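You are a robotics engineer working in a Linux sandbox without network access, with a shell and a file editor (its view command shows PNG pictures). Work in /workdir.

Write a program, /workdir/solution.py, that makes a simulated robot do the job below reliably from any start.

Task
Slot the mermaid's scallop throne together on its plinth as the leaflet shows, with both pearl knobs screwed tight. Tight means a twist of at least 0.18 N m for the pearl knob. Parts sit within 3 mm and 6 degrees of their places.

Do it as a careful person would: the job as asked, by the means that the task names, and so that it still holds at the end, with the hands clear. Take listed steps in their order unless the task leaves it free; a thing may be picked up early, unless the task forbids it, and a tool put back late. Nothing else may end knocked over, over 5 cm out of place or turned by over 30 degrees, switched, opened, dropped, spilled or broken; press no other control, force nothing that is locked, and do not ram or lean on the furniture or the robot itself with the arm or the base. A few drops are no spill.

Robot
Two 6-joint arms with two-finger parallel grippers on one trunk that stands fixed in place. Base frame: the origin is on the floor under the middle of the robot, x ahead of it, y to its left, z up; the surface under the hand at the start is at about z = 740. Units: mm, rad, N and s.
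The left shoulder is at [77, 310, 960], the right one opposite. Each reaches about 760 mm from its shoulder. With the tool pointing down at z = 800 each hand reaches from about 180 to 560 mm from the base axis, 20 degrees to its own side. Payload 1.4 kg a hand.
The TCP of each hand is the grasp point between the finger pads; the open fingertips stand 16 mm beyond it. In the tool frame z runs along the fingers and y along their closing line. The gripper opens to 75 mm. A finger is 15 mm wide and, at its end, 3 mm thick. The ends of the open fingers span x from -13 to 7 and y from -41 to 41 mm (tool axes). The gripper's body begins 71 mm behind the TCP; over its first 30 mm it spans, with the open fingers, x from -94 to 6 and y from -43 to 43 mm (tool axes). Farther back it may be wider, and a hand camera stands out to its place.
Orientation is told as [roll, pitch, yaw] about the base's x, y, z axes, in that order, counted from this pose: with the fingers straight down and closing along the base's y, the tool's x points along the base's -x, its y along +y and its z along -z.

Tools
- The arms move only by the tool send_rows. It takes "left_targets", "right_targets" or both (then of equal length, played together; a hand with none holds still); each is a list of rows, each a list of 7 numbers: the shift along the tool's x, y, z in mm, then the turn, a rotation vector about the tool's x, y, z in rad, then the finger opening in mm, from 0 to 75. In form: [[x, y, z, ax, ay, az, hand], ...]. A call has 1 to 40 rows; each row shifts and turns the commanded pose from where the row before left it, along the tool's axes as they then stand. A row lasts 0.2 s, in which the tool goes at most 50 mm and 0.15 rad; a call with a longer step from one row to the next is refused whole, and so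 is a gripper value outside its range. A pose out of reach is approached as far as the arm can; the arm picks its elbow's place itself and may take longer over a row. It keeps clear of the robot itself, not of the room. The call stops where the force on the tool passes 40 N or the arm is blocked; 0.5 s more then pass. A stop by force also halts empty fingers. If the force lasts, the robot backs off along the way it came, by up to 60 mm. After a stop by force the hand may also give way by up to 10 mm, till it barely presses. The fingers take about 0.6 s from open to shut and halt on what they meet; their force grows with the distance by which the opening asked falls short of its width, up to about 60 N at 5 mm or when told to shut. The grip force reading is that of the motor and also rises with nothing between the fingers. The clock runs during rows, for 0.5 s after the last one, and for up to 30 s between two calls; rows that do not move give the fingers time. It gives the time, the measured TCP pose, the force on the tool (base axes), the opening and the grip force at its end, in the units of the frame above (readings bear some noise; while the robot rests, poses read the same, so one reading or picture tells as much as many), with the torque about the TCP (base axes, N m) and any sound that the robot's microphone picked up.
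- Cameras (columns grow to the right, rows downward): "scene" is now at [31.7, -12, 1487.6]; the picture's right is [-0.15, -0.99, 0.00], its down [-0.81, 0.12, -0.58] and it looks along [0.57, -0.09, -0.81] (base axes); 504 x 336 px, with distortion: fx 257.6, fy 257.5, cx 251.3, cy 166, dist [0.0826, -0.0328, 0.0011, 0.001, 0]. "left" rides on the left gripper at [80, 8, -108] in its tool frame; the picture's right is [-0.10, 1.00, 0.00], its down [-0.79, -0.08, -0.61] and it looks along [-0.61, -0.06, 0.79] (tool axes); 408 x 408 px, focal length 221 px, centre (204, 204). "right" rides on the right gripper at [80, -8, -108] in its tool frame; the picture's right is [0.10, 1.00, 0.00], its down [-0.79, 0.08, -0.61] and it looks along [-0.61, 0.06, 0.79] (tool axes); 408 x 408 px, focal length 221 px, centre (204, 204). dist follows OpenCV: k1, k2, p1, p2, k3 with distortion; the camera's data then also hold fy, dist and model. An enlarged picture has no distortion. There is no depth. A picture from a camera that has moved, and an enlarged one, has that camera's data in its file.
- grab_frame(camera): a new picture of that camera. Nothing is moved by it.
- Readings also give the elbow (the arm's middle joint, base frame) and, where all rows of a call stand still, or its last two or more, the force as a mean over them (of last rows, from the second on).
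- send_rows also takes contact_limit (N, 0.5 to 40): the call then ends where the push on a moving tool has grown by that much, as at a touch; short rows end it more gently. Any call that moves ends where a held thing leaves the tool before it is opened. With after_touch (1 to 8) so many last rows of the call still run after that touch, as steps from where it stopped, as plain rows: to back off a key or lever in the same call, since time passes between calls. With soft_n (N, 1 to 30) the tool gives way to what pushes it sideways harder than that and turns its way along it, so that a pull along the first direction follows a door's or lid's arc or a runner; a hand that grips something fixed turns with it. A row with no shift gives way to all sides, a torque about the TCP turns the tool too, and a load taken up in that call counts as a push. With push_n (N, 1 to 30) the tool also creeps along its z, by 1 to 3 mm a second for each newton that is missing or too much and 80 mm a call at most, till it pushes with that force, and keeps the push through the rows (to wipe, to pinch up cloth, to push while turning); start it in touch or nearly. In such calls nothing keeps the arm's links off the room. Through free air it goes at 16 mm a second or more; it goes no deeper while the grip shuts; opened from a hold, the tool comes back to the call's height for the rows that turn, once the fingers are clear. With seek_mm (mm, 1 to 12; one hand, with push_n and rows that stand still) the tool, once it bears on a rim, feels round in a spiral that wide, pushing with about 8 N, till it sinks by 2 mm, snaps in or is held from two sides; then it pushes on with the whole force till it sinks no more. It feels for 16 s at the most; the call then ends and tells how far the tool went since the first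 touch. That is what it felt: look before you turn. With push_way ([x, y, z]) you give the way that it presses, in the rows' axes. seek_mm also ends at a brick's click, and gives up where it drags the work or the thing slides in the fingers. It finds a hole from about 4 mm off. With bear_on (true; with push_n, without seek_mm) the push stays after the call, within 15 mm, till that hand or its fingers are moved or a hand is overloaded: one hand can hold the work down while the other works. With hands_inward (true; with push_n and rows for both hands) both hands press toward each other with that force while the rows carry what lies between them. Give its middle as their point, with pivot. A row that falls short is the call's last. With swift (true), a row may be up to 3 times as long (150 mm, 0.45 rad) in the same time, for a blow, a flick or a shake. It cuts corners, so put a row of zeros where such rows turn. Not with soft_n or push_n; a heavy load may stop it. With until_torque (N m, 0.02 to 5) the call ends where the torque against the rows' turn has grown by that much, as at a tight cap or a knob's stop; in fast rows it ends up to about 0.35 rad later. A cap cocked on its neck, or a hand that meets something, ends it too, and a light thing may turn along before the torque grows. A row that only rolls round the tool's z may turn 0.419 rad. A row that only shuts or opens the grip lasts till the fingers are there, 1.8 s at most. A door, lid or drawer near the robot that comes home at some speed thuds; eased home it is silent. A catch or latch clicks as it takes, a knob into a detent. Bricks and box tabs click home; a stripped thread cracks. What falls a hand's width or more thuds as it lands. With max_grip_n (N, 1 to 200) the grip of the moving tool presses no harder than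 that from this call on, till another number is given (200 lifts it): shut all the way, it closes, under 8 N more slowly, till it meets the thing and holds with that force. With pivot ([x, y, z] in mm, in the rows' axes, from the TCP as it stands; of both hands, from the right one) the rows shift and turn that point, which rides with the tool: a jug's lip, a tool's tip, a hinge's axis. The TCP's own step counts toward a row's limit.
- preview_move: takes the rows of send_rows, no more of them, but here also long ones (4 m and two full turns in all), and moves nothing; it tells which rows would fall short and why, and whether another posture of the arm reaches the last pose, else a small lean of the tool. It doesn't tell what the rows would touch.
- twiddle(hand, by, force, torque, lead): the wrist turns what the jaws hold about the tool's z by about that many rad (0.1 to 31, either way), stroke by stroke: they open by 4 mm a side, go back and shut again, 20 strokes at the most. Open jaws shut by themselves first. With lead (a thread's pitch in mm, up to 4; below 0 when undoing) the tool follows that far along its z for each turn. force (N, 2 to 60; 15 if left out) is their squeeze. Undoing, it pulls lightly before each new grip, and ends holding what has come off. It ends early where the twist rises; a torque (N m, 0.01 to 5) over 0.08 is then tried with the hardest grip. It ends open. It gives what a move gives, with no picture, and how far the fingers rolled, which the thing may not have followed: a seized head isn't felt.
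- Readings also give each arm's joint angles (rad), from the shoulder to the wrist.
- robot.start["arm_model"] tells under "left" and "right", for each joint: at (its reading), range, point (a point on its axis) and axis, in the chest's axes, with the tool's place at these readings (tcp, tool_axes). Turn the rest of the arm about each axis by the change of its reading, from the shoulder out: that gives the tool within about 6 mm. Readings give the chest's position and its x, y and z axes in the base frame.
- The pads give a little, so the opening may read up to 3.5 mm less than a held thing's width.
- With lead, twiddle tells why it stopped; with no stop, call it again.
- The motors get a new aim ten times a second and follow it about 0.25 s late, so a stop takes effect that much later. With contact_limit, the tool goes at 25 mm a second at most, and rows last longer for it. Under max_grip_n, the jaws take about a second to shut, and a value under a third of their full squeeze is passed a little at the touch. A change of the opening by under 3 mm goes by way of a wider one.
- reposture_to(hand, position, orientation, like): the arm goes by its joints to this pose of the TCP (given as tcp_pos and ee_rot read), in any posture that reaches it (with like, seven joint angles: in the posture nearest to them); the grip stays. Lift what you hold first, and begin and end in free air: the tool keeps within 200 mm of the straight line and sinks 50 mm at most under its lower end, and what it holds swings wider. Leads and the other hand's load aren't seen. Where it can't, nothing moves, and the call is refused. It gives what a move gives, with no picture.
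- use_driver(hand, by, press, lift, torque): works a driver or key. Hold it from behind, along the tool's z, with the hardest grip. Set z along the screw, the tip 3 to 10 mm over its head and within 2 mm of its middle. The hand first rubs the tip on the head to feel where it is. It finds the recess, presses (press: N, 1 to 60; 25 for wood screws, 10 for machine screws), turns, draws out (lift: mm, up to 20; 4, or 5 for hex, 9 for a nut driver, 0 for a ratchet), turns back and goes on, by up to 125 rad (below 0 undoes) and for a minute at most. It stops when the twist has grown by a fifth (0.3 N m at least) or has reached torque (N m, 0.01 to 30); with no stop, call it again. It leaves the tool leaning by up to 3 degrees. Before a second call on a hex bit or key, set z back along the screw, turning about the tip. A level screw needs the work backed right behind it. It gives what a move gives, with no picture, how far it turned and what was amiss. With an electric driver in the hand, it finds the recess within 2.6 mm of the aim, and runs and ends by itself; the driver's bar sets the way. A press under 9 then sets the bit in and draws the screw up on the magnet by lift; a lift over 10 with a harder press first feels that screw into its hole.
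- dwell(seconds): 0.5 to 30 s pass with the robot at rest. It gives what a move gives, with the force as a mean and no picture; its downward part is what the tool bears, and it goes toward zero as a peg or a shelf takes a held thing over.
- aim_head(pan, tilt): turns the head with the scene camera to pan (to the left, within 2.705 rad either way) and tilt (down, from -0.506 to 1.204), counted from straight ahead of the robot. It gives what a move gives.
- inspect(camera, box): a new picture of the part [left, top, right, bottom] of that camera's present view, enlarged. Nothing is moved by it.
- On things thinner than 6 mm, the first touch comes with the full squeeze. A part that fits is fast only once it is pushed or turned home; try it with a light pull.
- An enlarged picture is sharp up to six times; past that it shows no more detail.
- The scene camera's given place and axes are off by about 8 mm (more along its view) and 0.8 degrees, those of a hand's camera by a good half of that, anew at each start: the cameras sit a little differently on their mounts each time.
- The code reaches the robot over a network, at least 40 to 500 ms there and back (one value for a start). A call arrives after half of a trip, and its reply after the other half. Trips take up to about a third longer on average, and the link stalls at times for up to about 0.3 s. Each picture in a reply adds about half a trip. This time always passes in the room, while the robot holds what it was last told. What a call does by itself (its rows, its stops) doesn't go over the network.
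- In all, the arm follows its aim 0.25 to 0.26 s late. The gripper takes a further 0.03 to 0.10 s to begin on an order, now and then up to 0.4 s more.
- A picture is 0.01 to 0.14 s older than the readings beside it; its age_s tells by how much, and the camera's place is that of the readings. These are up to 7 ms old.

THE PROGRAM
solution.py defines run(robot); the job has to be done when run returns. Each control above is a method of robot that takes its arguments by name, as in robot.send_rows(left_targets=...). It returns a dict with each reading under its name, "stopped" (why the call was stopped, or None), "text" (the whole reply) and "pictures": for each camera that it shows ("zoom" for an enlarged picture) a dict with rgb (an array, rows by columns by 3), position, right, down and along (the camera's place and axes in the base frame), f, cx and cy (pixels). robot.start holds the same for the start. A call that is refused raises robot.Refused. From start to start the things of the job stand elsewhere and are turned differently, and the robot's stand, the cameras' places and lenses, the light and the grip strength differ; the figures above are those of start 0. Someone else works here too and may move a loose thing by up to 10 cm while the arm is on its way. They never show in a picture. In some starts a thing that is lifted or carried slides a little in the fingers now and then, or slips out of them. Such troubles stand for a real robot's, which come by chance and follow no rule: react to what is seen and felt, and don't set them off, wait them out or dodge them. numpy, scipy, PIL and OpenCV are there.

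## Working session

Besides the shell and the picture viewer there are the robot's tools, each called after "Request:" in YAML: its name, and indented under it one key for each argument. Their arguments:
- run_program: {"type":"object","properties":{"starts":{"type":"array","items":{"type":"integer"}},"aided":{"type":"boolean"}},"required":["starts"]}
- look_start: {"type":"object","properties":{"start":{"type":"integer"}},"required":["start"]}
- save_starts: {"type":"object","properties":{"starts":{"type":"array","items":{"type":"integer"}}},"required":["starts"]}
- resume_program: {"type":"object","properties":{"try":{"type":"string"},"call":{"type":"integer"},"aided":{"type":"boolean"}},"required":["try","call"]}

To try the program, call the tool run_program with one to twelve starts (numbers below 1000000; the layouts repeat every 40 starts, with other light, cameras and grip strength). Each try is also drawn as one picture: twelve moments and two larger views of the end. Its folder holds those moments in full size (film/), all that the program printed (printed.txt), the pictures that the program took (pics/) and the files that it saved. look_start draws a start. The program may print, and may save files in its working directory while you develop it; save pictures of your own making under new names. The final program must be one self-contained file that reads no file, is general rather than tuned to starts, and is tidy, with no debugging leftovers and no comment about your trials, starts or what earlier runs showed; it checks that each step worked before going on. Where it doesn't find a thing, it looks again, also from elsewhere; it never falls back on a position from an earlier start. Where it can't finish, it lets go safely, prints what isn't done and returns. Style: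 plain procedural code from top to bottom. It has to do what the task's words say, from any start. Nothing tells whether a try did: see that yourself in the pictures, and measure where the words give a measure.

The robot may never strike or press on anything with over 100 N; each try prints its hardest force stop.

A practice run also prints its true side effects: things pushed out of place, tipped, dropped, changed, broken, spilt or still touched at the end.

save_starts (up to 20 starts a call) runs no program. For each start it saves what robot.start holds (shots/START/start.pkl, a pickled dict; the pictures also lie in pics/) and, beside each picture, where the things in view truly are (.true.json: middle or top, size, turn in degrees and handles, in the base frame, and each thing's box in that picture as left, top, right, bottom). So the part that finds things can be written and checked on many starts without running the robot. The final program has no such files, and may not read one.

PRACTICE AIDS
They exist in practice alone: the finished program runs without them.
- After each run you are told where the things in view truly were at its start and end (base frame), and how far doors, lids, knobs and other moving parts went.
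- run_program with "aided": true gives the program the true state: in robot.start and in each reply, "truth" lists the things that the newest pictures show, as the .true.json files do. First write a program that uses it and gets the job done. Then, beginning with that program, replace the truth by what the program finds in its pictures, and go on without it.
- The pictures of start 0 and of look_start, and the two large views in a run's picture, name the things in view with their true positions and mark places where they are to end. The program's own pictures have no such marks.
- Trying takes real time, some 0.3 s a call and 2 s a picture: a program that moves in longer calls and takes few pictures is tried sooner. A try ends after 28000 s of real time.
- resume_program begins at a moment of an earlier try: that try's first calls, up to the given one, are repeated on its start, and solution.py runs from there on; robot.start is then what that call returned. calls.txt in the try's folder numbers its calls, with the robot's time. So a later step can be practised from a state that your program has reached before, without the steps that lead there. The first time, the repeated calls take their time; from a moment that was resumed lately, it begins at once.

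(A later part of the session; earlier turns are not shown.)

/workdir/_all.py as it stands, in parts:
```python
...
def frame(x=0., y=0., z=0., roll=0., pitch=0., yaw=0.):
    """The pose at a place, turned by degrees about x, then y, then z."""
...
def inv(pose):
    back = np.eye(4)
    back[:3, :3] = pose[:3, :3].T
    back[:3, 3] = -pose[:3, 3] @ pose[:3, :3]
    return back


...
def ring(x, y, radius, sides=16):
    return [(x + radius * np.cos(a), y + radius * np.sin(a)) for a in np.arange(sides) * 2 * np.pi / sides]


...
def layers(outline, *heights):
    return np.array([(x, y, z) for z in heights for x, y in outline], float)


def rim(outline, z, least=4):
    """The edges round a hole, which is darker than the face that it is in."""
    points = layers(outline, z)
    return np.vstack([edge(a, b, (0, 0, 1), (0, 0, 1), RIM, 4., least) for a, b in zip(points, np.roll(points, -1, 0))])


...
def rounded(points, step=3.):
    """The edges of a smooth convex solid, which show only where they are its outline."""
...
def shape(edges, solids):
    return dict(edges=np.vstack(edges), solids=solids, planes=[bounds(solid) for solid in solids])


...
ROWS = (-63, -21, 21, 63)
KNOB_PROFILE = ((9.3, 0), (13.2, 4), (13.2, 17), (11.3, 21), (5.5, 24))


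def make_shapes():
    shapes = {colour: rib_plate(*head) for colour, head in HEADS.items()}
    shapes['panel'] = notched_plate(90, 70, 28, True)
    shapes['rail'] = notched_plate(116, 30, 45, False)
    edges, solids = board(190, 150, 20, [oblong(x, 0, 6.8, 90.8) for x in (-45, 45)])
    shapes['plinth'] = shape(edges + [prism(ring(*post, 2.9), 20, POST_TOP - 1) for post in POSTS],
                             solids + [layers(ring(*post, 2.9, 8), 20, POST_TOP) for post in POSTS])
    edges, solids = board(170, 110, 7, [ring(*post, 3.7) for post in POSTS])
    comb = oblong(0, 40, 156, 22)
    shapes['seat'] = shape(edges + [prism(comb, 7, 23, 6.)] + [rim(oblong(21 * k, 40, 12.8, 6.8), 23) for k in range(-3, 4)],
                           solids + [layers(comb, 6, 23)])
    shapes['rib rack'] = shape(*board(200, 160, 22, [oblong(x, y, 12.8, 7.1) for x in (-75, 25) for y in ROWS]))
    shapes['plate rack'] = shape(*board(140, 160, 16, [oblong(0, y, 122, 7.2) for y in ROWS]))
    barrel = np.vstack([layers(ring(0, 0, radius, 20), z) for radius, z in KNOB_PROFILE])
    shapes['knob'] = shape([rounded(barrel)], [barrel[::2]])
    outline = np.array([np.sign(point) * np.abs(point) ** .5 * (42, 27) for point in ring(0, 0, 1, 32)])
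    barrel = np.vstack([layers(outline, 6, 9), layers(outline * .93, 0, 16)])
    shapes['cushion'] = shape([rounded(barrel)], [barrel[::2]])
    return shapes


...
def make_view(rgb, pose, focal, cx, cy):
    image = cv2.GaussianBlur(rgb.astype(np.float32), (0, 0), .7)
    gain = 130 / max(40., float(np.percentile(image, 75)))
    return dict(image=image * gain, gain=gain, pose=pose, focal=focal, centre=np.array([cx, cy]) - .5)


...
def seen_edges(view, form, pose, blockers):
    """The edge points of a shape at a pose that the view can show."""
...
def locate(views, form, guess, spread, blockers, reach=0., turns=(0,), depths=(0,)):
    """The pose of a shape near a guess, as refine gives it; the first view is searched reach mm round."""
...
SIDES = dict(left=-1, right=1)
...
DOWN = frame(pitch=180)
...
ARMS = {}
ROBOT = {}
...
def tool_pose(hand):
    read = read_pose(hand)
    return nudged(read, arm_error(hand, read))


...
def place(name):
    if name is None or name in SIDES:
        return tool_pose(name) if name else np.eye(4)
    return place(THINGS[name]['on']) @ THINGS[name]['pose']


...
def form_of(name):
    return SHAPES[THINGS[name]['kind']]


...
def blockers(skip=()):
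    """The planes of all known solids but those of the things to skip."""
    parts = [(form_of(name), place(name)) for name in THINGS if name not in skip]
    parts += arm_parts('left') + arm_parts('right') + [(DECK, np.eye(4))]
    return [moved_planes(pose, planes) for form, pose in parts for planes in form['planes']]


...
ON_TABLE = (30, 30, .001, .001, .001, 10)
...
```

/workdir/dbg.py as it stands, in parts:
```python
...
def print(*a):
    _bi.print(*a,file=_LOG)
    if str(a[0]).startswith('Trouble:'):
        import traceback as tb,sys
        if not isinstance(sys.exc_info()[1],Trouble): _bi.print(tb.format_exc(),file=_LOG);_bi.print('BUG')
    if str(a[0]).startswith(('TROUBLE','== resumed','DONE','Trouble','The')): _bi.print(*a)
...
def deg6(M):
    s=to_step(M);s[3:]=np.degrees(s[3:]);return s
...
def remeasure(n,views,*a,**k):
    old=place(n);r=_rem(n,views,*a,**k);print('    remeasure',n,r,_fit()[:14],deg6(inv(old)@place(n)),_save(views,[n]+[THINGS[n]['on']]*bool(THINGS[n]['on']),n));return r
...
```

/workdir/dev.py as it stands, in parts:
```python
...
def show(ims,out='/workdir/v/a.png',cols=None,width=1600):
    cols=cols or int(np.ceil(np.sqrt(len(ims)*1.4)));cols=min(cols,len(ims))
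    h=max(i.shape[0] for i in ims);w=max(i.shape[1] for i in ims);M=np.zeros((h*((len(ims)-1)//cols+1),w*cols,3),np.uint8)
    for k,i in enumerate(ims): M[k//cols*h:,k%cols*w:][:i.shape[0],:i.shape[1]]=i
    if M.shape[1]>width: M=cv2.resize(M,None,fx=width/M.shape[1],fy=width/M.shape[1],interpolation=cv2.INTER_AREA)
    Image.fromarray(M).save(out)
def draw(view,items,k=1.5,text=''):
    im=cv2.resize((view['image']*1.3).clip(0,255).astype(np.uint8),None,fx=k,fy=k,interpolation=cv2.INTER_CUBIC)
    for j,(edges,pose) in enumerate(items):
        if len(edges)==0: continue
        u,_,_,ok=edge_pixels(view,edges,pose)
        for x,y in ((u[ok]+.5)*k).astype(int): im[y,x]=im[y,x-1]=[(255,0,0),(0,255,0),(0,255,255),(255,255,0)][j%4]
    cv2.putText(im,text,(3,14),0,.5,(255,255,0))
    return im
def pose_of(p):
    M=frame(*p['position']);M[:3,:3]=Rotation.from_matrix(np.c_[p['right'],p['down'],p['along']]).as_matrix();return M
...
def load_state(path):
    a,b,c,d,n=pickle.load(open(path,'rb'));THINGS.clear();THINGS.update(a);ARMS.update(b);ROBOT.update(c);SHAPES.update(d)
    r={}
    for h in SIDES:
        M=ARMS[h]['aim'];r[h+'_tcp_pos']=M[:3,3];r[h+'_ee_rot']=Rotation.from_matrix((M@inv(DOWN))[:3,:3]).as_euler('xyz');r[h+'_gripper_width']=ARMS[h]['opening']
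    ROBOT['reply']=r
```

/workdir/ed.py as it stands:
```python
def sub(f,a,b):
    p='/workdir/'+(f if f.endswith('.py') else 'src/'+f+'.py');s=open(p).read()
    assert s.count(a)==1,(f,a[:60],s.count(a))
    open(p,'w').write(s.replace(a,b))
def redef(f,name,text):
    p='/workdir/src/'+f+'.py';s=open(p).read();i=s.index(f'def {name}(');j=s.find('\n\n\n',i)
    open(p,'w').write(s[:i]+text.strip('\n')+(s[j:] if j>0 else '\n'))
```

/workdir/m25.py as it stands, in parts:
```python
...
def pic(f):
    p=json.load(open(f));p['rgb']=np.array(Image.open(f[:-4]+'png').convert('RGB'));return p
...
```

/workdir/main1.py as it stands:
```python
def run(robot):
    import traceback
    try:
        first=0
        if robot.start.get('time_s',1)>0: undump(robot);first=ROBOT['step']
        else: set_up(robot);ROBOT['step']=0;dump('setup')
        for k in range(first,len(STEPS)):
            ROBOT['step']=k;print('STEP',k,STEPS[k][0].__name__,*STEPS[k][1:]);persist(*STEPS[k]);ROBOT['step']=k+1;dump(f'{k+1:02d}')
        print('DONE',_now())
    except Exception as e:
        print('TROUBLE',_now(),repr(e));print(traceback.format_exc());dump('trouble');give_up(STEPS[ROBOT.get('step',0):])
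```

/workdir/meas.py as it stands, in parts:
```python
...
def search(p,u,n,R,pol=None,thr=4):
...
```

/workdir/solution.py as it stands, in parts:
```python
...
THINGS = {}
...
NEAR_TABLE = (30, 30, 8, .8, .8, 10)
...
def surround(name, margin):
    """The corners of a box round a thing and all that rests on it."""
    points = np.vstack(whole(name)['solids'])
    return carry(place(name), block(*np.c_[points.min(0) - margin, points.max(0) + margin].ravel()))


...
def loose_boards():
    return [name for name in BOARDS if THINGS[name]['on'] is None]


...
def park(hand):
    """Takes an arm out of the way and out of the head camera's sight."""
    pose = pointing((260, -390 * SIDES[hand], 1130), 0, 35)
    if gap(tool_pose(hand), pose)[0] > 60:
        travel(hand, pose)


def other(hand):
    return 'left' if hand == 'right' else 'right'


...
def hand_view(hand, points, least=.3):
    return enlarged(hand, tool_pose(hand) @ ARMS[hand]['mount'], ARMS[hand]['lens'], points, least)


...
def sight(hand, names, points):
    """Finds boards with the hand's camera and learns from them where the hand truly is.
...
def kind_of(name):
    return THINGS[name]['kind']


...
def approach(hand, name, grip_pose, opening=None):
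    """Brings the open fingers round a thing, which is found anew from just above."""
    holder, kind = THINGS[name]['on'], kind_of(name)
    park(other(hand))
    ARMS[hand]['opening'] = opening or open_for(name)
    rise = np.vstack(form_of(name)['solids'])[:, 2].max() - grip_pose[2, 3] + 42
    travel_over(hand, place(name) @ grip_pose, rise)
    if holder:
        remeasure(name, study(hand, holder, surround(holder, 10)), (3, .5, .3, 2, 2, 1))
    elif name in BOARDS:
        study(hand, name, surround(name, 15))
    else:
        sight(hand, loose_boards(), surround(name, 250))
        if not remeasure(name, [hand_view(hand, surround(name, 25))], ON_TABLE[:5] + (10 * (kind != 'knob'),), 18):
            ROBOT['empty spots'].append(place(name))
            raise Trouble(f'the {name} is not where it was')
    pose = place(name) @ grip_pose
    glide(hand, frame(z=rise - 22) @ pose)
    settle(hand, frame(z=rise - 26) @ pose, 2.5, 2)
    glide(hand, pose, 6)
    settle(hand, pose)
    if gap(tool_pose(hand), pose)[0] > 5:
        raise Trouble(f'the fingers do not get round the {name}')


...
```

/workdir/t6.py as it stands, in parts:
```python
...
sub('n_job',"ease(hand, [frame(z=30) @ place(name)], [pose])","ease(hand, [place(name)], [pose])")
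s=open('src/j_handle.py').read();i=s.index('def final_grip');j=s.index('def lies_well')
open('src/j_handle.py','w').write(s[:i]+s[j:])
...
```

```bash
cd /workdir && sed -i "s/^MODELS=.*/MODELS=dict(d=cushion((43,27.8),P,button=4),f=cushion((43.2,28),P,button=4),g=cushion((43,27.8),P,.5,button=4),h=cushion((43,27.8),P,.55,button=4),i=cushion((43,28),P,button=3.8),j=cushion((43.3,27.8),P,button=4))/; s/^  show/  #show/" t15.py && python3 t15.py | head; grep -n "remeasure cushion\|sight\|Trouble" runs/035_start42/log.txt | head -30 | cut -c1-220; ls runs/035_start42 | grep state
```

```text
d [92.8 78.7  0.2  1.2  0.5 91.9 69.   0.2  1.2  0.4 92.7  0.2  1.2  0.5]
f [93.  82.9  0.2  1.3 -0.2 92.8 72.6  0.2  1.3 -0.1 93.1  0.2  1.3 -0.1]
g [92.6 82.4  0.2  1.2  0.2 92.  71.5  0.2  1.2  0.1 92.5  0.2  1.2  0.2]
h [88.8 64.8  0.2  1.1  1.  86.4 64.1  0.2  1.1  0.6 87.8  0.3  1.1  0.7]
i [92.3 82.3  0.2  1.3  0.  92.1 72.   0.2  1.2  0.  92.5  0.2  1.3  0.1]
j [93.2 80.7  0.2  1.2  0.2 92.8 70.8  0.2  1.2  0.1 93.5  0.2  1.2  0.2]
4:    sight right True share [97] sd [0.1 0.1 0.2 0.1 0.1 0.1] err [18.7 10.9  1.3] [-1.7 -1.9  0.9] 
7:    sight left True share [88] sd [0.1 0.2 0.3 0.2 0.2 0.1] err [13.6 15.2 -4.8] [-1.1  3.8  1.7] 
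14:    sight right True share [95] sd [0.2 0.6 0.7 0.1 0.1 0.1] err [13.8 12.2 -4.7] [-1.2 -2.6  1.9] 
19:    sight right True share [90] sd [0.1 0.4 0.4 0.1 0.1 0.1] err [17.6  8.8 -4.9] [-1.3 -2.2  2.2] 
25:    sight right True share [83] sd [0.1 0.2 0.5 0.1 0.1 0. ] err [18.2 13.1 -0.3] [-0.9 -2.5  2.3] 
30:    sight right True share [89] sd [0.2 0.3 0.3 0.1 0.1 0.1] err [19.1 11.1  0.7] [-1.7 -1.7  2. ] 
38:    sight left True share [89] sd [0.1 0.1 0.2 0.2 0.1 0.1] err [16.9 18.3 -3.7] [-0.6  3.4  2.4] 
46:    sight right True share [96] sd [0.1 0.1 0.2 0.1 0.1 0.1] err [17.9 14.6  1.1] [-0.9 -2.3  1.6] 
54:    sight left False share [0] sd [30. 30. 30.  5.  5.  8.] err [ 18.4  21.4 -10. ] [-0.   3.5  1.3] o6
55:    remeasure cushion False share [33] sd  [0. 0. 0. 0. 0. 0.] o7
58:Trouble: the cushion is not where it was
64:    sight left False share [0] sd [30. 30. 30.  5.  5.  8.] err [18.4 21.4 -9.8] [-0.   3.5  1.3] o8
65:    remeasure cushion False share [36] sd  [0. 0. 0. 0. 0. 0.] o9
68:Trouble: the cushion is not where it was
74:    sight left False share [0] sd [30. 30. 30.  5.  5.  8.] err [18.4 21.4 -9.9] [-0.   3.5  1.3] o10
75:    remeasure cushion False share [38] sd  [0. 0. 0. 0. 0. 0.] o11
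78:Trouble: the cushion is not where it was
84:    sight left False share [0] sd [30. 30. 30.  5.  5.  8.] err [ 18.5  21.4 -10. ] [-0.   3.5  1.3] o12
85:    remeasure cushion False share [36] sd  [0. 0. 0. 0. 0. 0.] o13
88:Trouble: the cushion is not where it was
94:    sight left False share [0] sd [30. 30. 30.  5.  5.  8.] err [ 18.4  21.4 -10. ] [-0.   3.5  1.3] o14
95:    remeasure cushion False share [36] sd  [0. 0. 0. 0. 0. 0.] o15
98:Trouble: the cushion is not where it was
99:TROUBLE [284s #126] Trouble('the attempts are used up')
105:    raise Trouble('the attempts are used up')
106:<run_path>.Trouble: the attempts are used up
state_01.pkl
state_setup.pkl
state_trouble.pkl
state_trouble104.pkl
state_trouble115.pkl
state_trouble82.pkl
state_trouble93.pkl
```

```bash
cd /workdir && python3 - <<'E'
from ed import *
sub('b_shapes',"""    outline = np.array([np.sign(point) * np.abs(point) ** .5 * (42, 27) for point in ring(0, 0, 1, 32)])
    barrel = np.vstack([layers(outline, 6, 9), layers(outline * .93, 0, 16)])
    shapes['cushion'] = shape([rounded(barrel)], [barrel[::2]])
""","""    outline = np.array([np.sign(point) * np.abs(point) ** .5 * (43, 27.9) for point in ring(0, 0, 1, 32)])
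    barrel = np.vstack([layers(outline * scale, z) for scale, z in CUSHION_PROFILE])
    shapes['cushion'] = shape([rounded(barrel), rim(ring(0, 0, 4)[::-1], 17, 1)], [barrel[::2]])
""")
sub('b_shapes',"(11.3, 21), (5.5, 24))\n","(11.3, 21), (5.5, 24))\nCUSHION_PROFILE = ((.75, 0), (.95, 3.4), (1, 9), (.95, 15.2))\n")
E
cat > t16.py <<'E'
from m25 import *
import re
run='035_start42'
fs=sorted(glob.glob(f'runs/{run}/pics/*zoom.json'),key=lambda f:int(re.search(r'(\d+)_zoom',f)[1]))
cs=[int(l.split()[0]) for l in open(f'runs/{run}/calls.txt') if l[0].isdigit() and 'inspect' in l]
ims=[]
for n in (82,93,104):
    load_state(f'runs/{run}/state_trouble{n}.pkl');hand='left'
    pk=pic([f for f,c in zip(fs,cs) if c<=n][-1])
    side=SIDES[hand];nominal=frame(79.6,-7.9*side,-107.9,-37.75,0,90-5.6*side)
    M=pose_of(pk)@inv(nominal);r=ROBOT['reply'];r[hand+'_tcp_pos']=M[:3,3];r[hand+'_ee_rot']=Rotation.from_matrix((M@inv(DOWN))[:3,:3]).as_euler('xyz')
    v=make_view(pk['rgb'],tool_pose(hand)@ARMS[hand]['mount'],pk['f'],pk['cx'],pk['cy']);hid=[blockers(['cushion'])];P=place('cushion')
    for spread,depths in ((ON_TABLE,(0,)),((30,30,10,1.5,1.5,10),(0,)),((30,30,10,1.5,1.5,10),(-12,0,12)),((30,30,10,.8,.8,10),(-12,0,12))):
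        pose,sh,sp=locate([v],form_of('cushion'),P,spread,hid,18,(0,),depths);print(n,sh,deg6(inv(P)@pose),sp)
    ims.append(draw(v,[(seen_edges(v,form_of('cushion'),pose,hid[0]),pose)],1.5))
show(ims,cols=3)
E
python3 t16.py | head -20
```

```text
82 [0.31] [ 3.64 -1.86  0.    0.    0.    0.09] [0.14 0.09 0.   0.   0.   0.31]
82 [0.87] [ 0.32 -2.59  3.47 -0.22 -0.78 -1.51] [0.26 0.07 0.15 0.33 0.15 0.21]
82 [0.87] [ 0.32 -2.59  3.47 -0.22 -0.78 -1.51] [0.26 0.07 0.15 0.33 0.15 0.21]
82 [0.88] [ 0.3  -2.59  3.48 -0.19 -0.75 -1.51] [0.26 0.07 0.15 0.31 0.15 0.21]
93 [0.37] [ 3.43 -2.14  0.    0.    0.    1.37] [0.12 0.09 0.   0.   0.   0.29]
93 [0.86] [ 0.43 -2.43  3.28 -0.07 -0.69 -1.1 ] [0.27 0.07 0.17 0.32 0.16 0.21]
93 [0.86] [ 0.43 -2.43  3.28 -0.07 -0.69 -1.1 ] [0.27 0.07 0.17 0.32 0.16 0.21]
93 [0.86] [ 0.39 -2.42  3.3  -0.06 -0.66 -1.09] [0.27 0.07 0.17 0.3  0.15 0.21]
104 [0.36] [ 2.97 -2.07  0.    0.    0.    1.3 ] [0.12 0.09 0.   0.   0.   0.3 ]
104 [0.87] [ 0.25 -2.33  3.04 -0.04 -0.67 -1.08] [0.27 0.07 0.17 0.33 0.16 0.21]
104 [0.87] [ 0.25 -2.33  3.04 -0.04 -0.67 -1.08] [0.27 0.07 0.17 0.33 0.16 0.21]
104 [0.87] [ 0.21 -2.32  3.06 -0.03 -0.64 -1.09] [0.27 0.07 0.17 0.31 0.16 0.21]
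```

View /workdir/v/a.png

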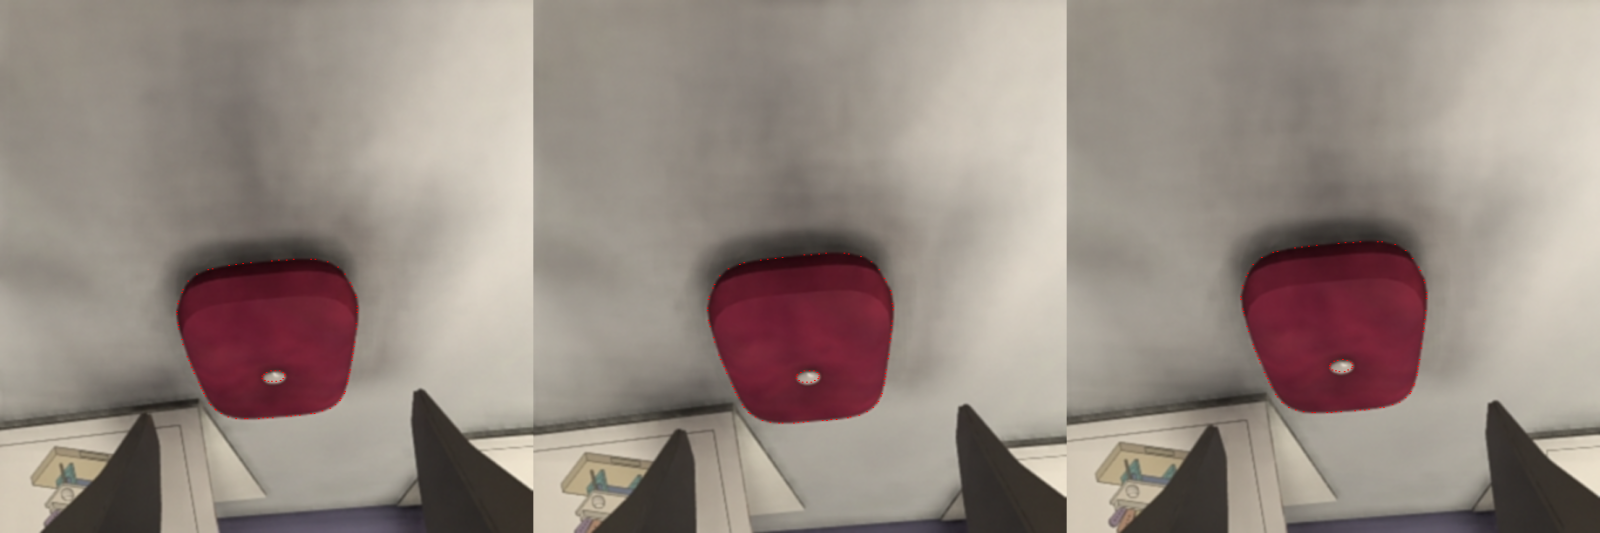

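```bash
cd /workdir && python3 - <<'E'
from ed import *
sub('j_handle',"""        sight(hand, loose_boards(), surround(name, 250))
        if not remeasure(name, [hand_view(hand, surround(name, 25))], ON_TABLE[:5] + (10 * (kind != 'knob'),), 18):
""","""        seen = sight(hand, loose_boards(), surround(name, 250))[1]
        spread = NEAR_TABLE if name == 'cushion' else (30, 30, 0 if seen else 6, 0, 0, 0)
        if not remeasure(name, [hand_view(hand, surround(name, 25))], spread, 18):
""")
sub('j_handle',"    holder, kind = THINGS[name]['on'], kind_of(name)\n    park(other(hand))","    holder = THINGS[name]['on']\n    park(other(hand))")
E
python3 build.py dbg.py main1.py && python3 -m pyflakes solution.py 2>/dev/null | head; cat build.py dry.sh
```

```text
"""build.py main.py : src/[a-y]*.py + main -> solution.py"""
import glob,sys
src=''.join(open(f).read() for f in sorted(glob.glob('/workdir/src/[a-y]_*.py')))
for f in sys.argv[1:]: src+='\n\n'+open(f).read()
open('/workdir/solution.py','w').write(src)
(python3 m17.py 0 1 2 3 4 5 6 7 8 9 > p1.txt 2>&1 & python3 m17.py 10 11 12 13 14 15 16 17 18 19 > p2.txt 2>&1; wait); cat p1.txt p2.txt | grep -v "dragged\|drag rib.*(3[0-9]\|take\|home.*(3[0-9]\|^ *[0-9]*$" | cut -c1-200 | head -120
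```

Request:
run_program:
  starts: [42,46,48,57]

```text
start 42: the program ran to its end; ended at 1989 s after 1099 calls; force stops 0; side effects: none; picture: runs/036_start42/film.png
truly, at the start (base frame, mm): throne plinth middle [522.0, -169.0, 789.0], turned -95.0 degrees; teal side panel middle [471.0, -482.0, 783.0], turned -110.0 degrees; blue cross rail middle [392.0, -452.0, 763.0], turned -110.0 degrees; teal side panel middle [510.0, -496.0, 783.0], turned -110.0 degrees; blue cross rail middle [431.0, -467.0, 763.0], turned -110.0 degrees; throne seat middle [506.0, -336.0, 751.0], turned -9.0 degrees; pink shell rib middle [615.0, 219.0, 808.0], turned -99.0 degrees; yellow shell rib middle [638.0, 96.0, 803.0], turned -99.0 degrees; yellow shell rib middle [514.0, 116.0, 803.0], turned -99.0 degrees; orange shell rib middle [571.0, 205.0, 792.0], turned -99.0 degrees; orange shell rib middle [654.0, 191.0, 792.0], turned -99.0 degrees; purple shell rib middle [597.0, 102.0, 780.0], turned -99.0 degrees; purple shell rib middle [530.0, 214.0, 780.0], turned -99.0 degrees; red velvet cushion middle [626.0, -17.0, 749.0], turned -9.0 degrees; pearl knob middle [411.0, 75.0, 752.0], turned 99.0 degrees; pearl knob middle [428.0, -35.0, 752.0], turned 153.0 degrees
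truly, at the end (base frame, mm): throne plinth middle [413.0, -36.0, 789.0], turned -86.0 degrees; teal side panel middle [410.0, 9.0, 785.0], turned 4.0 degrees; teal side panel middle [416.0, -81.0, 785.0], turned -176.0 degrees; throne seat middle [413.0, -36.0, 831.0], turned -86.0 degrees; pink shell rib middle [456.0, -33.0, 889.0], turned -86.0 degrees; yellow shell rib middle [456.0, -73.0, 884.0], turned -86.0 degrees; yellow shell rib middle [453.0, 6.0, 884.0], turned 94.0 degrees; orange shell rib middle [451.0, 30.0, 873.0], turned 94.0 degrees; orange shell rib middle [457.0, -97.0, 873.0], turned -86.0 degrees; purple shell rib middle [447.0, 48.0, 860.0], turned 94.0 degrees; purple shell rib middle [458.0, -115.0, 860.0], turned -86.0 degrees; red velvet cushion middle [406.0, -36.0, 836.0], turned 94.0 degrees; pearl knob middle [373.0, 29.0, 839.0], turned 17.0 degrees; pearl knob middle [383.0, -106.0, 839.0], turned 164.0 degrees; panel rack middle [451.0, -474.0, 748.0], turned -110.0 degrees
Trouble: the knob 1 is not where it was
Trouble: the seat does not go in
Trouble: the pink 1 is not quite in its place
Trouble: the right arm has no clear way
DONE [1986s #1099]

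start 46: the program ran to its end; ended at 802 s after 382 calls; force stops 0; side effects: none; picture: runs/036_start46/film.png
truly, at the start (base frame, mm): throne plinth middle [431.0, -124.0, 789.0], turned -114.0 degrees; teal side panel middle [377.0, -450.0, 783.0], turned -103.0 degrees; blue cross rail middle [296.0, -430.0, 763.0], turned -103.0 degrees; teal side panel middle [418.0, -459.0, 783.0], turned -103.0 degrees; blue cross rail middle [337.0, -440.0, 763.0], turned -103.0 degrees; throne seat middle [400.0, -300.0, 751.0], turned -9.0 degrees; pink shell rib middle [509.0, 255.0, 808.0], turned -99.0 degrees; yellow shell rib middle [532.0, 131.0, 803.0], turned -99.0 degrees; yellow shell rib middle [408.0, 151.0, 803.0], turned -99.0 degrees; orange shell rib middle [464.0, 240.0, 792.0], turned -99.0 degrees; orange shell rib middle [547.0, 227.0, 792.0], turned -99.0 degrees; purple shell rib middle [491.0, 138.0, 780.0], turned -99.0 degrees; purple shell rib middle [424.0, 250.0, 780.0], turned -99.0 degrees; red velvet cushion middle [521.0, 18.0, 749.0], turned -7.0 degrees; pearl knob middle [327.0, 84.0, 752.0], turned 168.0 degrees; pearl knob middle [280.0, -42.0, 752.0], turned 30.0 degrees
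truly, at the end (base frame, mm): throne plinth middle [341.0, -104.0, 789.0], turned -81.0 degrees; teal side panel middle [348.0, -148.0, 785.0], turned 9.0 degrees; throne seat middle [341.0, -104.0, 831.0], turned -81.0 degrees; pink shell rib middle [430.0, 209.0, 808.0], turned -123.0 degrees; yellow shell rib middle [400.0, 88.0, 803.0], turned -123.0 degrees; yellow shell rib middle [295.0, 157.0, 803.0], turned -123.0 degrees; orange shell rib middle [383.0, 215.0, 792.0], turned -123.0 degrees; orange shell rib middle [452.0, 169.0, 792.0], turned -123.0 degrees; purple shell rib middle [365.0, 111.0, 780.0], turned -123.0 degrees; purple shell rib middle [350.0, 240.0, 780.0], turned -123.0 degrees; red velvet cushion middle [499.0, -456.0, 749.0], turned -96.0 degrees; pearl knob middle [359.0, -275.0, 752.0], turned -147.0 degrees; pearl knob middle [263.0, -276.0, 752.0], turned 29.0 degrees; panel rack middle [359.0, -445.0, 748.0], turned -104.0 degrees; tail fabric middle [399.0, 394.0, 748.0], turned -13.0 degrees; teal mailer right inner wall middle [454.0, 484.0, 741.0], turned to -0.0 degrees (shut 90.0, open 0.0)
truly, parts that move: teal mailer right inner wall turns from 90 (shut) to 0 (open) degrees: -0 at the start, -0 to -0 on the way, -0 at the end
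Trouble: the knob 1 has slipped out of the fingers
Trouble: the knob 1 is not where it was
Trouble: no hand can fit the knob 1
Trouble: the fingers do not get round the knob 1
Trouble: the knob 1 is not where it was
Trouble: the knob 1 is not where it was
Trouble: the knob 1 is not where it was
TROUBLE [792s #377] Trouble('the attempts are used up')

start 48: the program ran to its end; ended at 1612 s after 868 calls; force stops 0; side effects: none; picture: runs/036_start48/film.png
truly, at the start (base frame, mm): throne plinth middle [469.0, -224.0, 789.0], turned -84.0 degrees; teal side panel middle [415.0, -534.0, 783.0], turned -98.0 degrees; blue cross rail middle [332.0, -522.0, 763.0], turned -98.0 degrees; teal side panel middle [457.0, -540.0, 783.0], turned -98.0 degrees; blue cross rail middle [373.0, -528.0, 763.0], turned -98.0 degrees; throne seat middle [432.0, -393.0, 751.0], turned -8.0 degrees; pink shell rib middle [564.0, 134.0, 808.0], turned -117.0 degrees; yellow shell rib middle [549.0, 10.0, 803.0], turned -117.0 degrees; yellow shell rib middle [436.0, 67.0, 803.0], turned -117.0 degrees; orange shell rib middle [517.0, 134.0, 792.0], turned -117.0 degrees; orange shell rib middle [592.0, 96.0, 792.0], turned -117.0 degrees; purple shell rib middle [511.0, 29.0, 780.0], turned -117.0 degrees; purple shell rib middle [481.0, 156.0, 780.0], turned -117.0 degrees; red velvet cushion middle [557.0, -88.0, 749.0], turned -7.0 degrees; pearl knob middle [360.0, -115.0, 752.0], turned -145.0 degrees; pearl knob middle [310.0, -324.0, 752.0], turned -30.0 degrees
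truly, at the end (base frame, mm): throne plinth middle [358.0, -200.0, 789.0], turned -90.0 degrees; teal side panel middle [358.0, -155.0, 785.0], turned 0.0 degrees; throne seat middle [359.0, -200.0, 831.0], turned -90.0 degrees; pink shell rib middle [547.0, 96.0, 808.0], turned -144.0 degrees; yellow shell rib middle [399.0, -240.0, 884.0], turned -90.0 degrees; yellow shell rib middle [399.0, -161.0, 884.0], turned 90.0 degrees; orange shell rib middle [399.0, -136.0, 873.0], turned 90.0 degrees; orange shell rib middle [399.0, -264.0, 873.0], turned -90.0 degrees; purple shell rib middle [398.0, -119.0, 860.0], turned 90.0 degrees; purple shell rib middle [399.0, -282.0, 860.0], turned -90.0 degrees; red velvet cushion middle [542.0, -193.0, 749.0], turned -6.0 degrees; pearl knob middle [323.0, -132.0, 839.0], turned 155.0 degrees; pearl knob middle [323.0, -268.0, 839.0], turned 159.0 degrees; panel rack middle [394.0, -531.0, 748.0], turned -98.0 degrees; teal mailer right front ear middle [434.0, 462.0, 741.0], turned to -0.0 degrees (shut 90.0, open 0.0); tail fabric middle [434.0, 288.0, 748.0], turned -13.0 degrees
truly, parts that move: teal mailer right front ear turns from 90 (shut) to 0 (open) degrees: -0 at the start, -0 to -0 on the way, -0 at the end
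Trouble: no hand can fit the pink 1
Trouble: the fingers do not get round the pink 1
Trouble: no hand can fit the pink 1
Trouble: no hand can fit the pink 1
Trouble: no hand can fit the pink 1
TROUBLE [1597s #866] Trouble('the attempts are used up')

start 57: the program ran to its end; ended at 195 s after 100 calls; force stops 0; side effects: none; picture: runs/036_start57/film.png
truly, at the start (base frame, mm): throne plinth middle [367.0, -53.0, 789.0], turned -99.0 degrees; teal side panel middle [391.0, -393.0, 783.0], turned -114.0 degrees; blue cross rail middle [314.0, -359.0, 763.0], turned -114.0 degrees; teal side panel middle [430.0, -410.0, 783.0], turned -114.0 degrees; blue cross rail middle [353.0, -376.0, 763.0], turned -114.0 degrees; throne seat middle [279.0, -213.0, 751.0], turned -3.0 degrees; pink shell rib middle [439.0, 325.0, 808.0], turned -99.0 degrees; yellow shell rib middle [462.0, 202.0, 803.0], turned -99.0 degrees; yellow shell rib middle [337.0, 222.0, 803.0], turned -99.0 degrees; orange shell rib middle [394.0, 311.0, 792.0], turned -99.0 degrees; orange shell rib middle [477.0, 298.0, 792.0], turned -99.0 degrees; purple shell rib middle [420.0, 209.0, 780.0], turned -99.0 degrees; purple shell rib middle [353.0, 321.0, 780.0], turned -99.0 degrees; red velvet cushion middle [451.0, 89.0, 749.0], turned -7.0 degrees; pearl knob middle [236.0, 56.0, 752.0], turned 37.0 degrees; pearl knob middle [193.0, -111.0, 752.0], turned -22.0 degrees
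truly, at the end (base frame, mm): throne plinth middle [328.0, -6.0, 789.0], turned -64.0 degrees; teal side panel middle [391.0, -393.0, 783.0], turned -114.0 degrees; blue cross rail middle [314.0, -359.0, 763.0], turned -114.0 degrees; teal side panel middle [430.0, -410.0, 783.0], turned -114.0 degrees; blue cross rail middle [353.0, -376.0, 763.0], turned -114.0 degrees; throne seat middle [279.0, -213.0, 751.0], turned -3.0 degrees; pink shell rib middle [439.0, 325.0, 808.0], turned -99.0 degrees; yellow shell rib middle [462.0, 202.0, 803.0], turned -99.0 degrees; yellow shell rib middle [337.0, 222.0, 803.0], turned -99.0 degrees; orange shell rib middle [394.0, 311.0, 792.0], turned -99.0 degrees; orange shell rib middle [477.0, 298.0, 792.0], turned -99.0 degrees; purple shell rib middle [420.0, 209.0, 780.0], turned -99.0 degrees; purple shell rib middle [353.0, 321.0, 780.0], turned -99.0 degrees; red velvet cushion middle [451.0, 89.0, 749.0], turned -7.0 degrees; pearl knob middle [237.0, 146.0, 752.0], turned 36.0 degrees; pearl knob middle [240.0, -335.0, 752.0], turned 8.0 degrees
Trouble: the right arm has no clear way
Trouble: the right arm has no clear way
Trouble: the right arm has no clear way
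Trouble: the right arm has no clear way
Trouble: the right arm has no clear way
TROUBLE [191s #98] Trouble('the attempts are used up')
```

```bash
cd /workdir; cat lg.sh; echo ---57; grep -v "^     bring\|spot\|sight" runs/036_start57/log.txt | cut -c1-200 | head -60
```

```text
# lg.sh RUN START [from] [to] : compact log
f=$(ls -d runs/$(printf %03d $1)_start$2)/log.txt
grep -v "  bring\|    travel\|      roll" $f | sed 's/ sd \[[^]]*\]//; s/  */ /g; s/\[ /[/g' | cut -c1-${W:-170} | sed -n "${3:-1},${4:-90}p"
---57
    travel [3s #1] left [ 0.6 -0.8  1.9 -0.2  0.1 -0.1]
    travel [7s #2] right [-1.2  1.5 -0.6  0.1  0.1 -0. ]
    travel [22s #8] right [-0.8 -0.7 -0.5 -0.1 -0.2 -0. ]
    travel [26s #10] right [ 1.1 -0.8  1.4  0.   0.2  0.1]
    travel [28s #11] left [-0.   0.7 -1.7  0.1 -0.1  0. ]
    travel [32s #13] left [ 0.1  0.7  1.2 -0.2  0.3 -0.2]
== state setup [32s #13] real 58
STEP 0 arrange
PLAN [326. -12.] -59.99999999999999 [0. 0.] -99.73372245038539
TAKE [32s #13] knob 1 left tilt 0 reach [111.4]
    travel [56s #14] left [-1.2 -1.1 -3.   0.1 -0.3 -0.2]
    remeasure knob 1 True share [66] sd  [-3.  -1.4  0.  -0.   0.   0. ] o1
   at grip [62s #22] [-0.5 -0.6  0.8 -0.   0.3 -0.1]
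   taken [66s #24] width 26.0 lag [-0.9 -1.8  3.5] z 30.5
    travel [67s #25] left [-2.7 -1.  -1.8 -0.1 -0.5 -0.1]
TAKE [75s #31] knob 2 right tilt 15 reach [98.6]
    travel [82s #32] left [ 0.2  0.6  1.3 -0.1 -0.1  0.1]
    travel [87s #33] right [ 0.2  0.9 -2.  -0.3 -0.1  0. ]
    remeasure knob 2 True share [56] sd  [-2.4 -1.4  0.   0.   0.   0. ] o2
   at grip [91s #38] [ 0.2 -0.6  0.7  0.2  0.2 -0.1]
   taken [94s #40] width 25.8 lag [0.3 2.9 2.6] z 28.9
    travel [98s #41] right [-0.9  0.4 -1.  -0.  -0.4  0.1]
DRAG [106s #47] plinth from [371.7 -59.2] -100 to [321.7 -18. ] -66
    travel [110s #48] right [ 0.8 -0.4  0.2  0.1  0.5 -0.3]
    travel [117s #49] left [ 0.8 -1.2 -0.6  0.  -0.3 -0.2]
   at grip [122s #54] [ 0.9 -1.   0.3  0.2  0.1 -0. ]
    travel [140s #62] left [1.2 1.5 4.3 0.  0.2 0.3]
   dragged [140s #63] [313.1 -29.4] -76 o3
DRAG [140s #63] plinth from [313.1 -29.4] -76 to [326. -12.] -60
    travel [147s #64] right [-1.   0.5 -1.7 -0.2 -0.5  0.4]
   at grip [152s #69] [-1.   0.6 -0.2  0.1  0.   0. ]
    travel [169s #77] right [-0.3 -1.6  0.7  0.1  0.4  0.1]
   dragged [169s #78] [332.7 -12. ] -65 o4
== state 01 [169s #78] real 269
STEP 1 lay_ready cushion
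== state 02 [169s #78] real 269
STEP 2 fit panel 1
TAKE [169s #78] panel 1 right tilt 0 reach [86.8]
  FAIL travel the right arm has no clear way -
  FAIL approach the right arm has no clear way -
  FAIL take the right arm has no clear way -
Trouble: the right arm has no clear way
LOOK [169s #78]
== state trouble78 [169s #78] real 273
TAKE [175s #83] panel 1 right tilt 0 reach [86.6]
  FAIL travel the right arm has no clear way -
  FAIL approach the right arm has no clear way -
  FAIL take the right arm has no clear way -
Trouble: the right arm has no clear way
LOOK [175s #83]
== state trouble83 [175s #83] real 285
TAKE [180s #88] panel 1 right tilt 0 reach [86.5]
  FAIL travel the right arm has no clear way -
  FAIL approach the right arm has no clear way -
  FAIL take the right arm has no clear way -
Trouble: the right arm has no clear way
LOOK [180s #88]
== state trouble88 [180s #88] real 297
TAKE [185s #93] panel 1 right tilt 0 reach [86.6]
  FAIL travel the right arm has no clear way -
```

```bash
cd /workdir && echo ---46; grep -n "STEP\|TAKE\|Trouble\|PLAN\|DRAG\|dragged\|LOOK" runs/036_start46/log.txt | cut -c1-160 | head -60
```

```text
---46
10:STEP 0 arrange
11:PLAN [ 326. -108.] -80.0 [-105.  -30.] -122.84386498042014
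12:TAKE [31s #13] knob 1 right tilt 0 reach [58.4]
22:Trouble: the knob 1 has slipped out of the fingers
23:LOOK [84s #23]
26:PLAN [ 302. -108.] -80.0 [-120.  -30.] -122.87572303102512
27:TAKE [93s #31] knob 1 right tilt 0 reach [45.8]
33:Trouble: the knob 1 is not where it was
34:LOOK [128s #34]
43:PLAN [ 314. -108.] -80.0 [-105.  -30.] -122.88072299265042
44:TAKE [156s #48] knob 2 right tilt 0 reach [97.8]
55:TAKE [208s #63] cushion right tilt 35 reach [55.6]
66:DRAG [237s #78] rib rack from [454.1 179. ] -99 to [343.5 143.4] -128
74:   dragged [273s #95] [343.9 163.1] -118 o6
75:DRAG [273s #95] rib rack from [343.9 163.1] -118 to [348.8 141. ] -130
82:   dragged [298s #110] [348.1 153. ] -123 o8
83:DRAG [298s #110] plinth from [ 408.9 -129. ] -113 to [ 314. -108.] -80
89:   dragged [326s #125] [ 318.3 -109. ] -80 o9
91:STEP 1 lay_ready cushion
93:STEP 2 fit panel 1
94:TAKE [326s #125] panel 1 right tilt 0 reach [91.8]
131:STEP 3 fit panel 2
132:TAKE [375s #154] panel 2 right tilt 0 reach [82.1]
169:STEP 4 fit rail 1
170:TAKE [424s #183] rail 1 right tilt 0 reach [86.2]
208:STEP 5 fit rail 2
209:TAKE [482s #215] rail 2 right tilt 0 reach [100.6]
250:STEP 6 fit seat
251:TAKE [552s #252] seat right tilt 20 reach [45.8]
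285:STEP 7 fit knob 1
286:Trouble: no hand can fit the knob 1
287:LOOK [595s #281]
290:TAKE [607s #289] knob 1 right tilt 35 reach [111.1]
296:Trouble: the fingers do not get round the knob 1
297:LOOK [628s #299]
300:TAKE [640s #307] knob 1 right tilt 35 reach [110.8]
311:TAKE [677s #322] knob 1 right tilt 0 reach [115.2]
317:Trouble: the knob 1 is not where it was
318:LOOK [681s #325]
336:TAKE [729s #348] knob 1 right tilt 0 reach [50.1]
342:Trouble: the knob 1 is not where it was
343:LOOK [736s #351]
361:TAKE [784s #374] knob 1 right tilt 0 reach [76.8]
367:Trouble: the knob 1 is not where it was
368:TROUBLE [792s #377] Trouble('the attempts are used up')
371:    ROBOT['step']=k;print('STEP',k,STEPS[k][0].__name__,*STEPS[k][1:]);persist(*STEPS[k]);ROBOT['step']=k+1;dump(f'{k+1:02d}')
374:    raise Trouble('the attempts are used up')
375:<run_path>.Trouble: the attempts are used up
```

```bash
cd /workdir && sed -n '12,66p;285,368p' runs/036_start46/log.txt | sed 's/ sd \[[^]]*\]//; s/  */ /g; s/\[ /[/g' | cut -c1-170 | grep -v " bring"; ls runs/036_start46 | grep -v "^o\|state_0"
```

```text
TAKE [31s #13] knob 1 right tilt 0 reach [58.4]
 travel [68s #14] right [0.6 -0.2 -2.9 0.1 -0.1 0.1]
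 sight right True share [75] err [-20.5 -14.8 -13.6] [4.4 -0.8 -1.5] 
 remeasure knob 1 True share [42] sd [0.8 -0.6 -0. 0. 0. 0. ] o1
 at grip [72s #18] [-0.9 0.1 -0.3 -0.1 0.3 -0.2]
 >> 20 send_rows stopped in row 7 (right hand): the held thing left the tool; the commanded pose is now the measured one ['stopped in row 7 (right hand): the held thing l
 taken [76s #20] width 0.0 lag [0. 0. 0.] z 24.0
 travel [81s #21] right [-0.2 -0.5 -1.9 0.1 -0.1 0.1]
 sight right True share [82] err [-21. -7.9 0.1] [-1. 1.2 -0.7] 
Trouble: the knob 1 has slipped out of the fingers
LOOK [84s #23]
== state trouble23 [84s #23] real 161
 travel [93s #28] right [-0.1 -0.4 1.1 0. 0.5 -0.1]
PLAN [302. -108.] -80.0 [-120. -30.] -122.87572303102512
TAKE [93s #31] knob 1 right tilt 0 reach [45.8]
 travel [128s #32] right [0.6 0.3 -2.5 0.1 -0.3 0.5]
 sight right True share [93] err [-21.4 -9.2 -26. ] [-3.4 -0.5 -0.8] 
 remeasure knob 1 False share [35] sd [0. 0. 0. 0. 0. 0.] o2
 FAIL approach the knob 1 is not where it was share [35]
 FAIL take the knob 1 is not where it was share [35]
Trouble: the knob 1 is not where it was
LOOK [128s #34]
== state trouble34 [128s #34] real 232
 travel [141s #39] right [-1.7 -0.4 -0.1 0.2 0.3 -0.3]
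 travel [145s #43] left [-1.4 0.7 -1.4 0.2 0. -0.6]
 sight left True share [84] err [-23.9 -8.3 0.7] [-1.7 -1.6 1.7] 
 travel [149s #45] left [-0.4 0.8 3.3 -0.4 0.2 -0.4]
 travel [152s #46] right [-0.6 0.8 -2.6 -0.3 -0.1 0.2]
 sight right True share [87] err [-21.9 -8.8 -1.4] [-0.7 1.4 -0.8] 
 travel [156s #48] right [0.6 0.5 1.5 0.2 0.2 0.1]
PLAN [314. -108.] -80.0 [-105. -30.] -122.88072299265042
TAKE [156s #48] knob 2 right tilt 0 reach [97.8]
 travel [190s #49] right [-1. 0.7 -2. -0.5 -0.7 0. ]
 sight right True share [92] err [-18.5 -12.5 -0.1] [-1.8 1. -1. ] 
 remeasure knob 2 True share [56] sd [-1.1 -1.6 -0. -0. -0. -0. ] o3
 at grip [194s #54] [0. -0.3 -0.5 0.3 -0.2 -0.3]
 taken [197s #56] width 25.4 lag [1.7 2.7 2.8] z 27.8
 travel [201s #57] right [-0.2 -0.5 -2.1 0.4 0.1 -0. ]
 sight right True share [84] err [-20.9 -7.8 -0.8] [-0.9 1.3 -0.7] 
TAKE [208s #63] cushion right tilt 35 reach [55.6]
 travel [214s #64] right [-1.6 -1.1 -4. -0.1 0. 0. ]
 sight right True share [90] err [-19.8 -11.6 -5. ] [-1. 1.1 -0.6] 
 remeasure cushion True share [89] sd [0.1 0. 0.4 -0. -0.3 -1.5] o4
 at grip [218s #69] [1.2 -0.6 1.5 0. 0.2 -0.1]
 taken [222s #71] width 53.2 lag [2.4 2.3 7.8] z 23.2
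 travel [229s #72] right [0.6 -0.4 -3.1 -0.3 0.3 -0.2]
 sight right True share [70] err [-19.5 -2.8 -1.5] [0.7 1. -0.4] 
DRAG [237s #78] rib rack from [454.1 179. ] -99 to [343.5 143.4] -128
STEP 7 fit knob 1
Trouble: no hand can fit the knob 1
LOOK [595s #281]
== state trouble281 [595s #281] real 1061
 travel [607s #286] right [-1.7 0.9 3.6 -0.4 0.1 -0. ]
TAKE [607s #289] knob 1 right tilt 35 reach [111.1]
 travel [621s #290] right [-3. 1.5 -0.8 -0.6 -0.4 -0.2]
 sight right True share [77] err [-19.7 -12.9 -7. ] [-2.1 1.2 -0.6] 
 remeasure knob 1 True share [49] sd [-0.4 -0.1 0. 0. -0. -0. ] o36
 FAIL approach the fingers do not get round the knob 1 share [49]
 FAIL take the fingers do not get round the knob 1 share [49]
Trouble: the fingers do not get round the knob 1
LOOK [628s #299]
== state trouble299 [628s #299] real 1109
 travel [640s #304] right [-2. 1.3 3. -0.1 -0. -0.4]
TAKE [640s #307] knob 1 right tilt 35 reach [110.8]
 travel [655s #308] right [-3.6 0.9 0. -0.3 -0.2 -0.1]
 sight right True share [76] err [-19.4 -12.7 -7.2] [-1.9 1.2 -0.6] 
 remeasure knob 1 True share [49] sd [-0.3 -0. 0. 0. -0. -0. ] o37
 at grip [659s #313] [0.2 -0.5 -0.3 0.3 -0.1 0.1]
 taken [663s #315] width 25.5 lag [2.3 -0.4 6.3] z 24.6
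 travel [668s #316] right [-3.3 -0.5 3.2 -0.4 0. -0.4]
 sight right True share [69] err [-20.8 -5.9 -1.9] [-0. 2.1 -0.6] 
TAKE [677s #322] knob 1 right tilt 0 reach [115.2]
 travel [681s #323] right [-2.6 2.6 1.8 -0.3 -0.3 -0.3]
 sight right True share [84] err [-20.5 -7.2 0.2] [0.2 1.3 -0.8] 
 remeasure knob 1 False share [39] sd [0. 0. 0. 0. 0. 0.] o38
 FAIL approach the knob 1 is not where it was share [39]
 FAIL take the knob 1 is not where it was share [39]
Trouble: the knob 1 is not where it was
LOOK [681s #325]
== state trouble325 [681s #325] real 1199
 travel [691s #330] right [-2.8 0.5 5.9 -0.2 0.5 -0.3]
 travel [695s #334] left [-0.4 1.2 0.8 0.2 0.3 -0.4]
 sight left True share [80] err [-23.7 -8.8 1.2] [-1.6 -1.6 1.4] 
 travel [699s #336] left [-0.8 -0.5 4.5 -0.1 0.3 -0.6]
 travel [703s #337] right [-0.9 3.2 -0.2 -0.6 0.1 -0.3]
 sight right True share [85] err [-21.7 -9.1 -1.4] [-0.7 1.5 -0.8] 
 travel [707s #339] right [-1.9 1.1 5.3 -0.1 0.4 -0.4]
 travel [710s #340] left [-0.2 -0.1 1.1 0.3 0.2 -0.3]
 sight left True share [67] err [-23.7 -5. 3.9] [-1.7 -2.2 1.7] 
 travel [714s #342] left [-1.8 -0.2 3.6 -0.1 0. -0.2]
 travel [718s #343] right [-0.4 1.8 1.7 -0.3 0.1 -0.5]
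 sight right False share [87] err [-20.1 -6.4 -2.8] [-0.6 1.4 -0.6] o39
 travel [723s #345] right [-3.4 -0.9 4.1 -0.2 0.3 -0.3]
 travel [726s #346] right [-3.5 1.6 -0.8 -0.2 -0.2 -0.4]
 sight right True share [90] err [-22.2 -4.5 -0.9] [1. 1.4 -0.8] 
 travel [729s #348] right [-1.5 -1. 5.8 -0.5 0.6 -0.2]
TAKE [729s #348] knob 1 right tilt 0 reach [50.1]
 travel [736s #349] right [1.2 3.8 0.4 -0. 0.4 -0.6]
 sight right True share [81] err [-19.4 -7.3 -1.4] [0.2 1.2 -0.9] 
 remeasure knob 1 False share [38] sd [0. 0. 0. 0. 0. 0.] o40
 FAIL approach the knob 1 is not where it was share [38]
 FAIL take the knob 1 is not where it was share [38]
Trouble: the knob 1 is not where it was
LOOK [736s #351]
== state trouble351 [736s #351] real 1269
 travel [746s #356] right [-1.9 1.7 6. -0.3 0.4 0.1]
 travel [750s #360] left [-2.6 0. 0.1 0.3 0.1 -0.3]
 sight left True share [81] err [-23.7 -8.9 1.1] [-1.8 -1.5 1.6] 
 travel [754s #362] left [-0.5 -0.6 3.4 -0.1 0.2 -0.3]
 travel [758s #363] right [-2.8 1.8 0.9 -0.7 -0.1 -0.6]
 sight right True share [84] err [-21.8 -9.4 -1.3] [-0.6 1.3 -0.9] 
 travel [761s #365] right [-1.1 0.7 8.6 -0.2 0.7 -0.1]
 travel [765s #366] left [-0.7 0.2 -1.1 0.2 -0.1 -0.4]
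 sight left True share [66] err [-23.3 -4.6 4.3] [-1.7 -2.3 1.7] 
 travel [769s #368] left [-1.7 -1. 2.9 -0.2 0. -0.3]
 travel [773s #369] right [0.2 1.9 0.7 -0.3 0.1 -0.3]
 sight right False share [87] err [-20.3 -6.9 -2.2] [-0.6 1.2 -0.7] o41
 travel [778s #371] right [-1.9 0.9 4.3 -0.2 0.4 -0. ]
 travel [781s #372] right [-2.5 1.1 2.2 -0.4 -0.2 -0.3]
 sight right True share [90] err [-22. -3.6 0.1] [0.7 1.3 -0.8] 
 travel [784s #374] right [-1.8 0. 6.3 -0.1 0.6 0. ]
TAKE [784s #374] knob 1 right tilt 0 reach [76.8]
 travel [792s #375] right [1. 2.8 0.3 -0.3 0.4 -0.5]
 sight right True share [80] err [-19.8 -7.8 -0.9] [-0.2 1.1 -0.8] 
 remeasure knob 1 False share [10] sd [0. 0. 0. 0. 0. 0.] o42
 FAIL approach the knob 1 is not where it was share [10]
 FAIL take the knob 1 is not where it was share [10]
Trouble: the knob 1 is not where it was
TROUBLE [792s #377] Trouble('the attempts are used up')
calls.txt
chart289.jpg
chart289.pkl
chart307.jpg
chart307.pkl
chart31.jpg
chart31.pkl
chart333.jpg
chart333.pkl
chart359.jpg
chart359.pkl
chart42.jpg
chart42.pkl
chart7.jpg
chart7.pkl
film
film.png
log.txt
pics
printed.txt
solution.py
state_setup.pkl
state_trouble.pkl
state_trouble23.pkl
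state_trouble281.pkl
state_trouble299.pkl
state_trouble325.pkl
state_trouble34.pkl
state_trouble351.pkl
```

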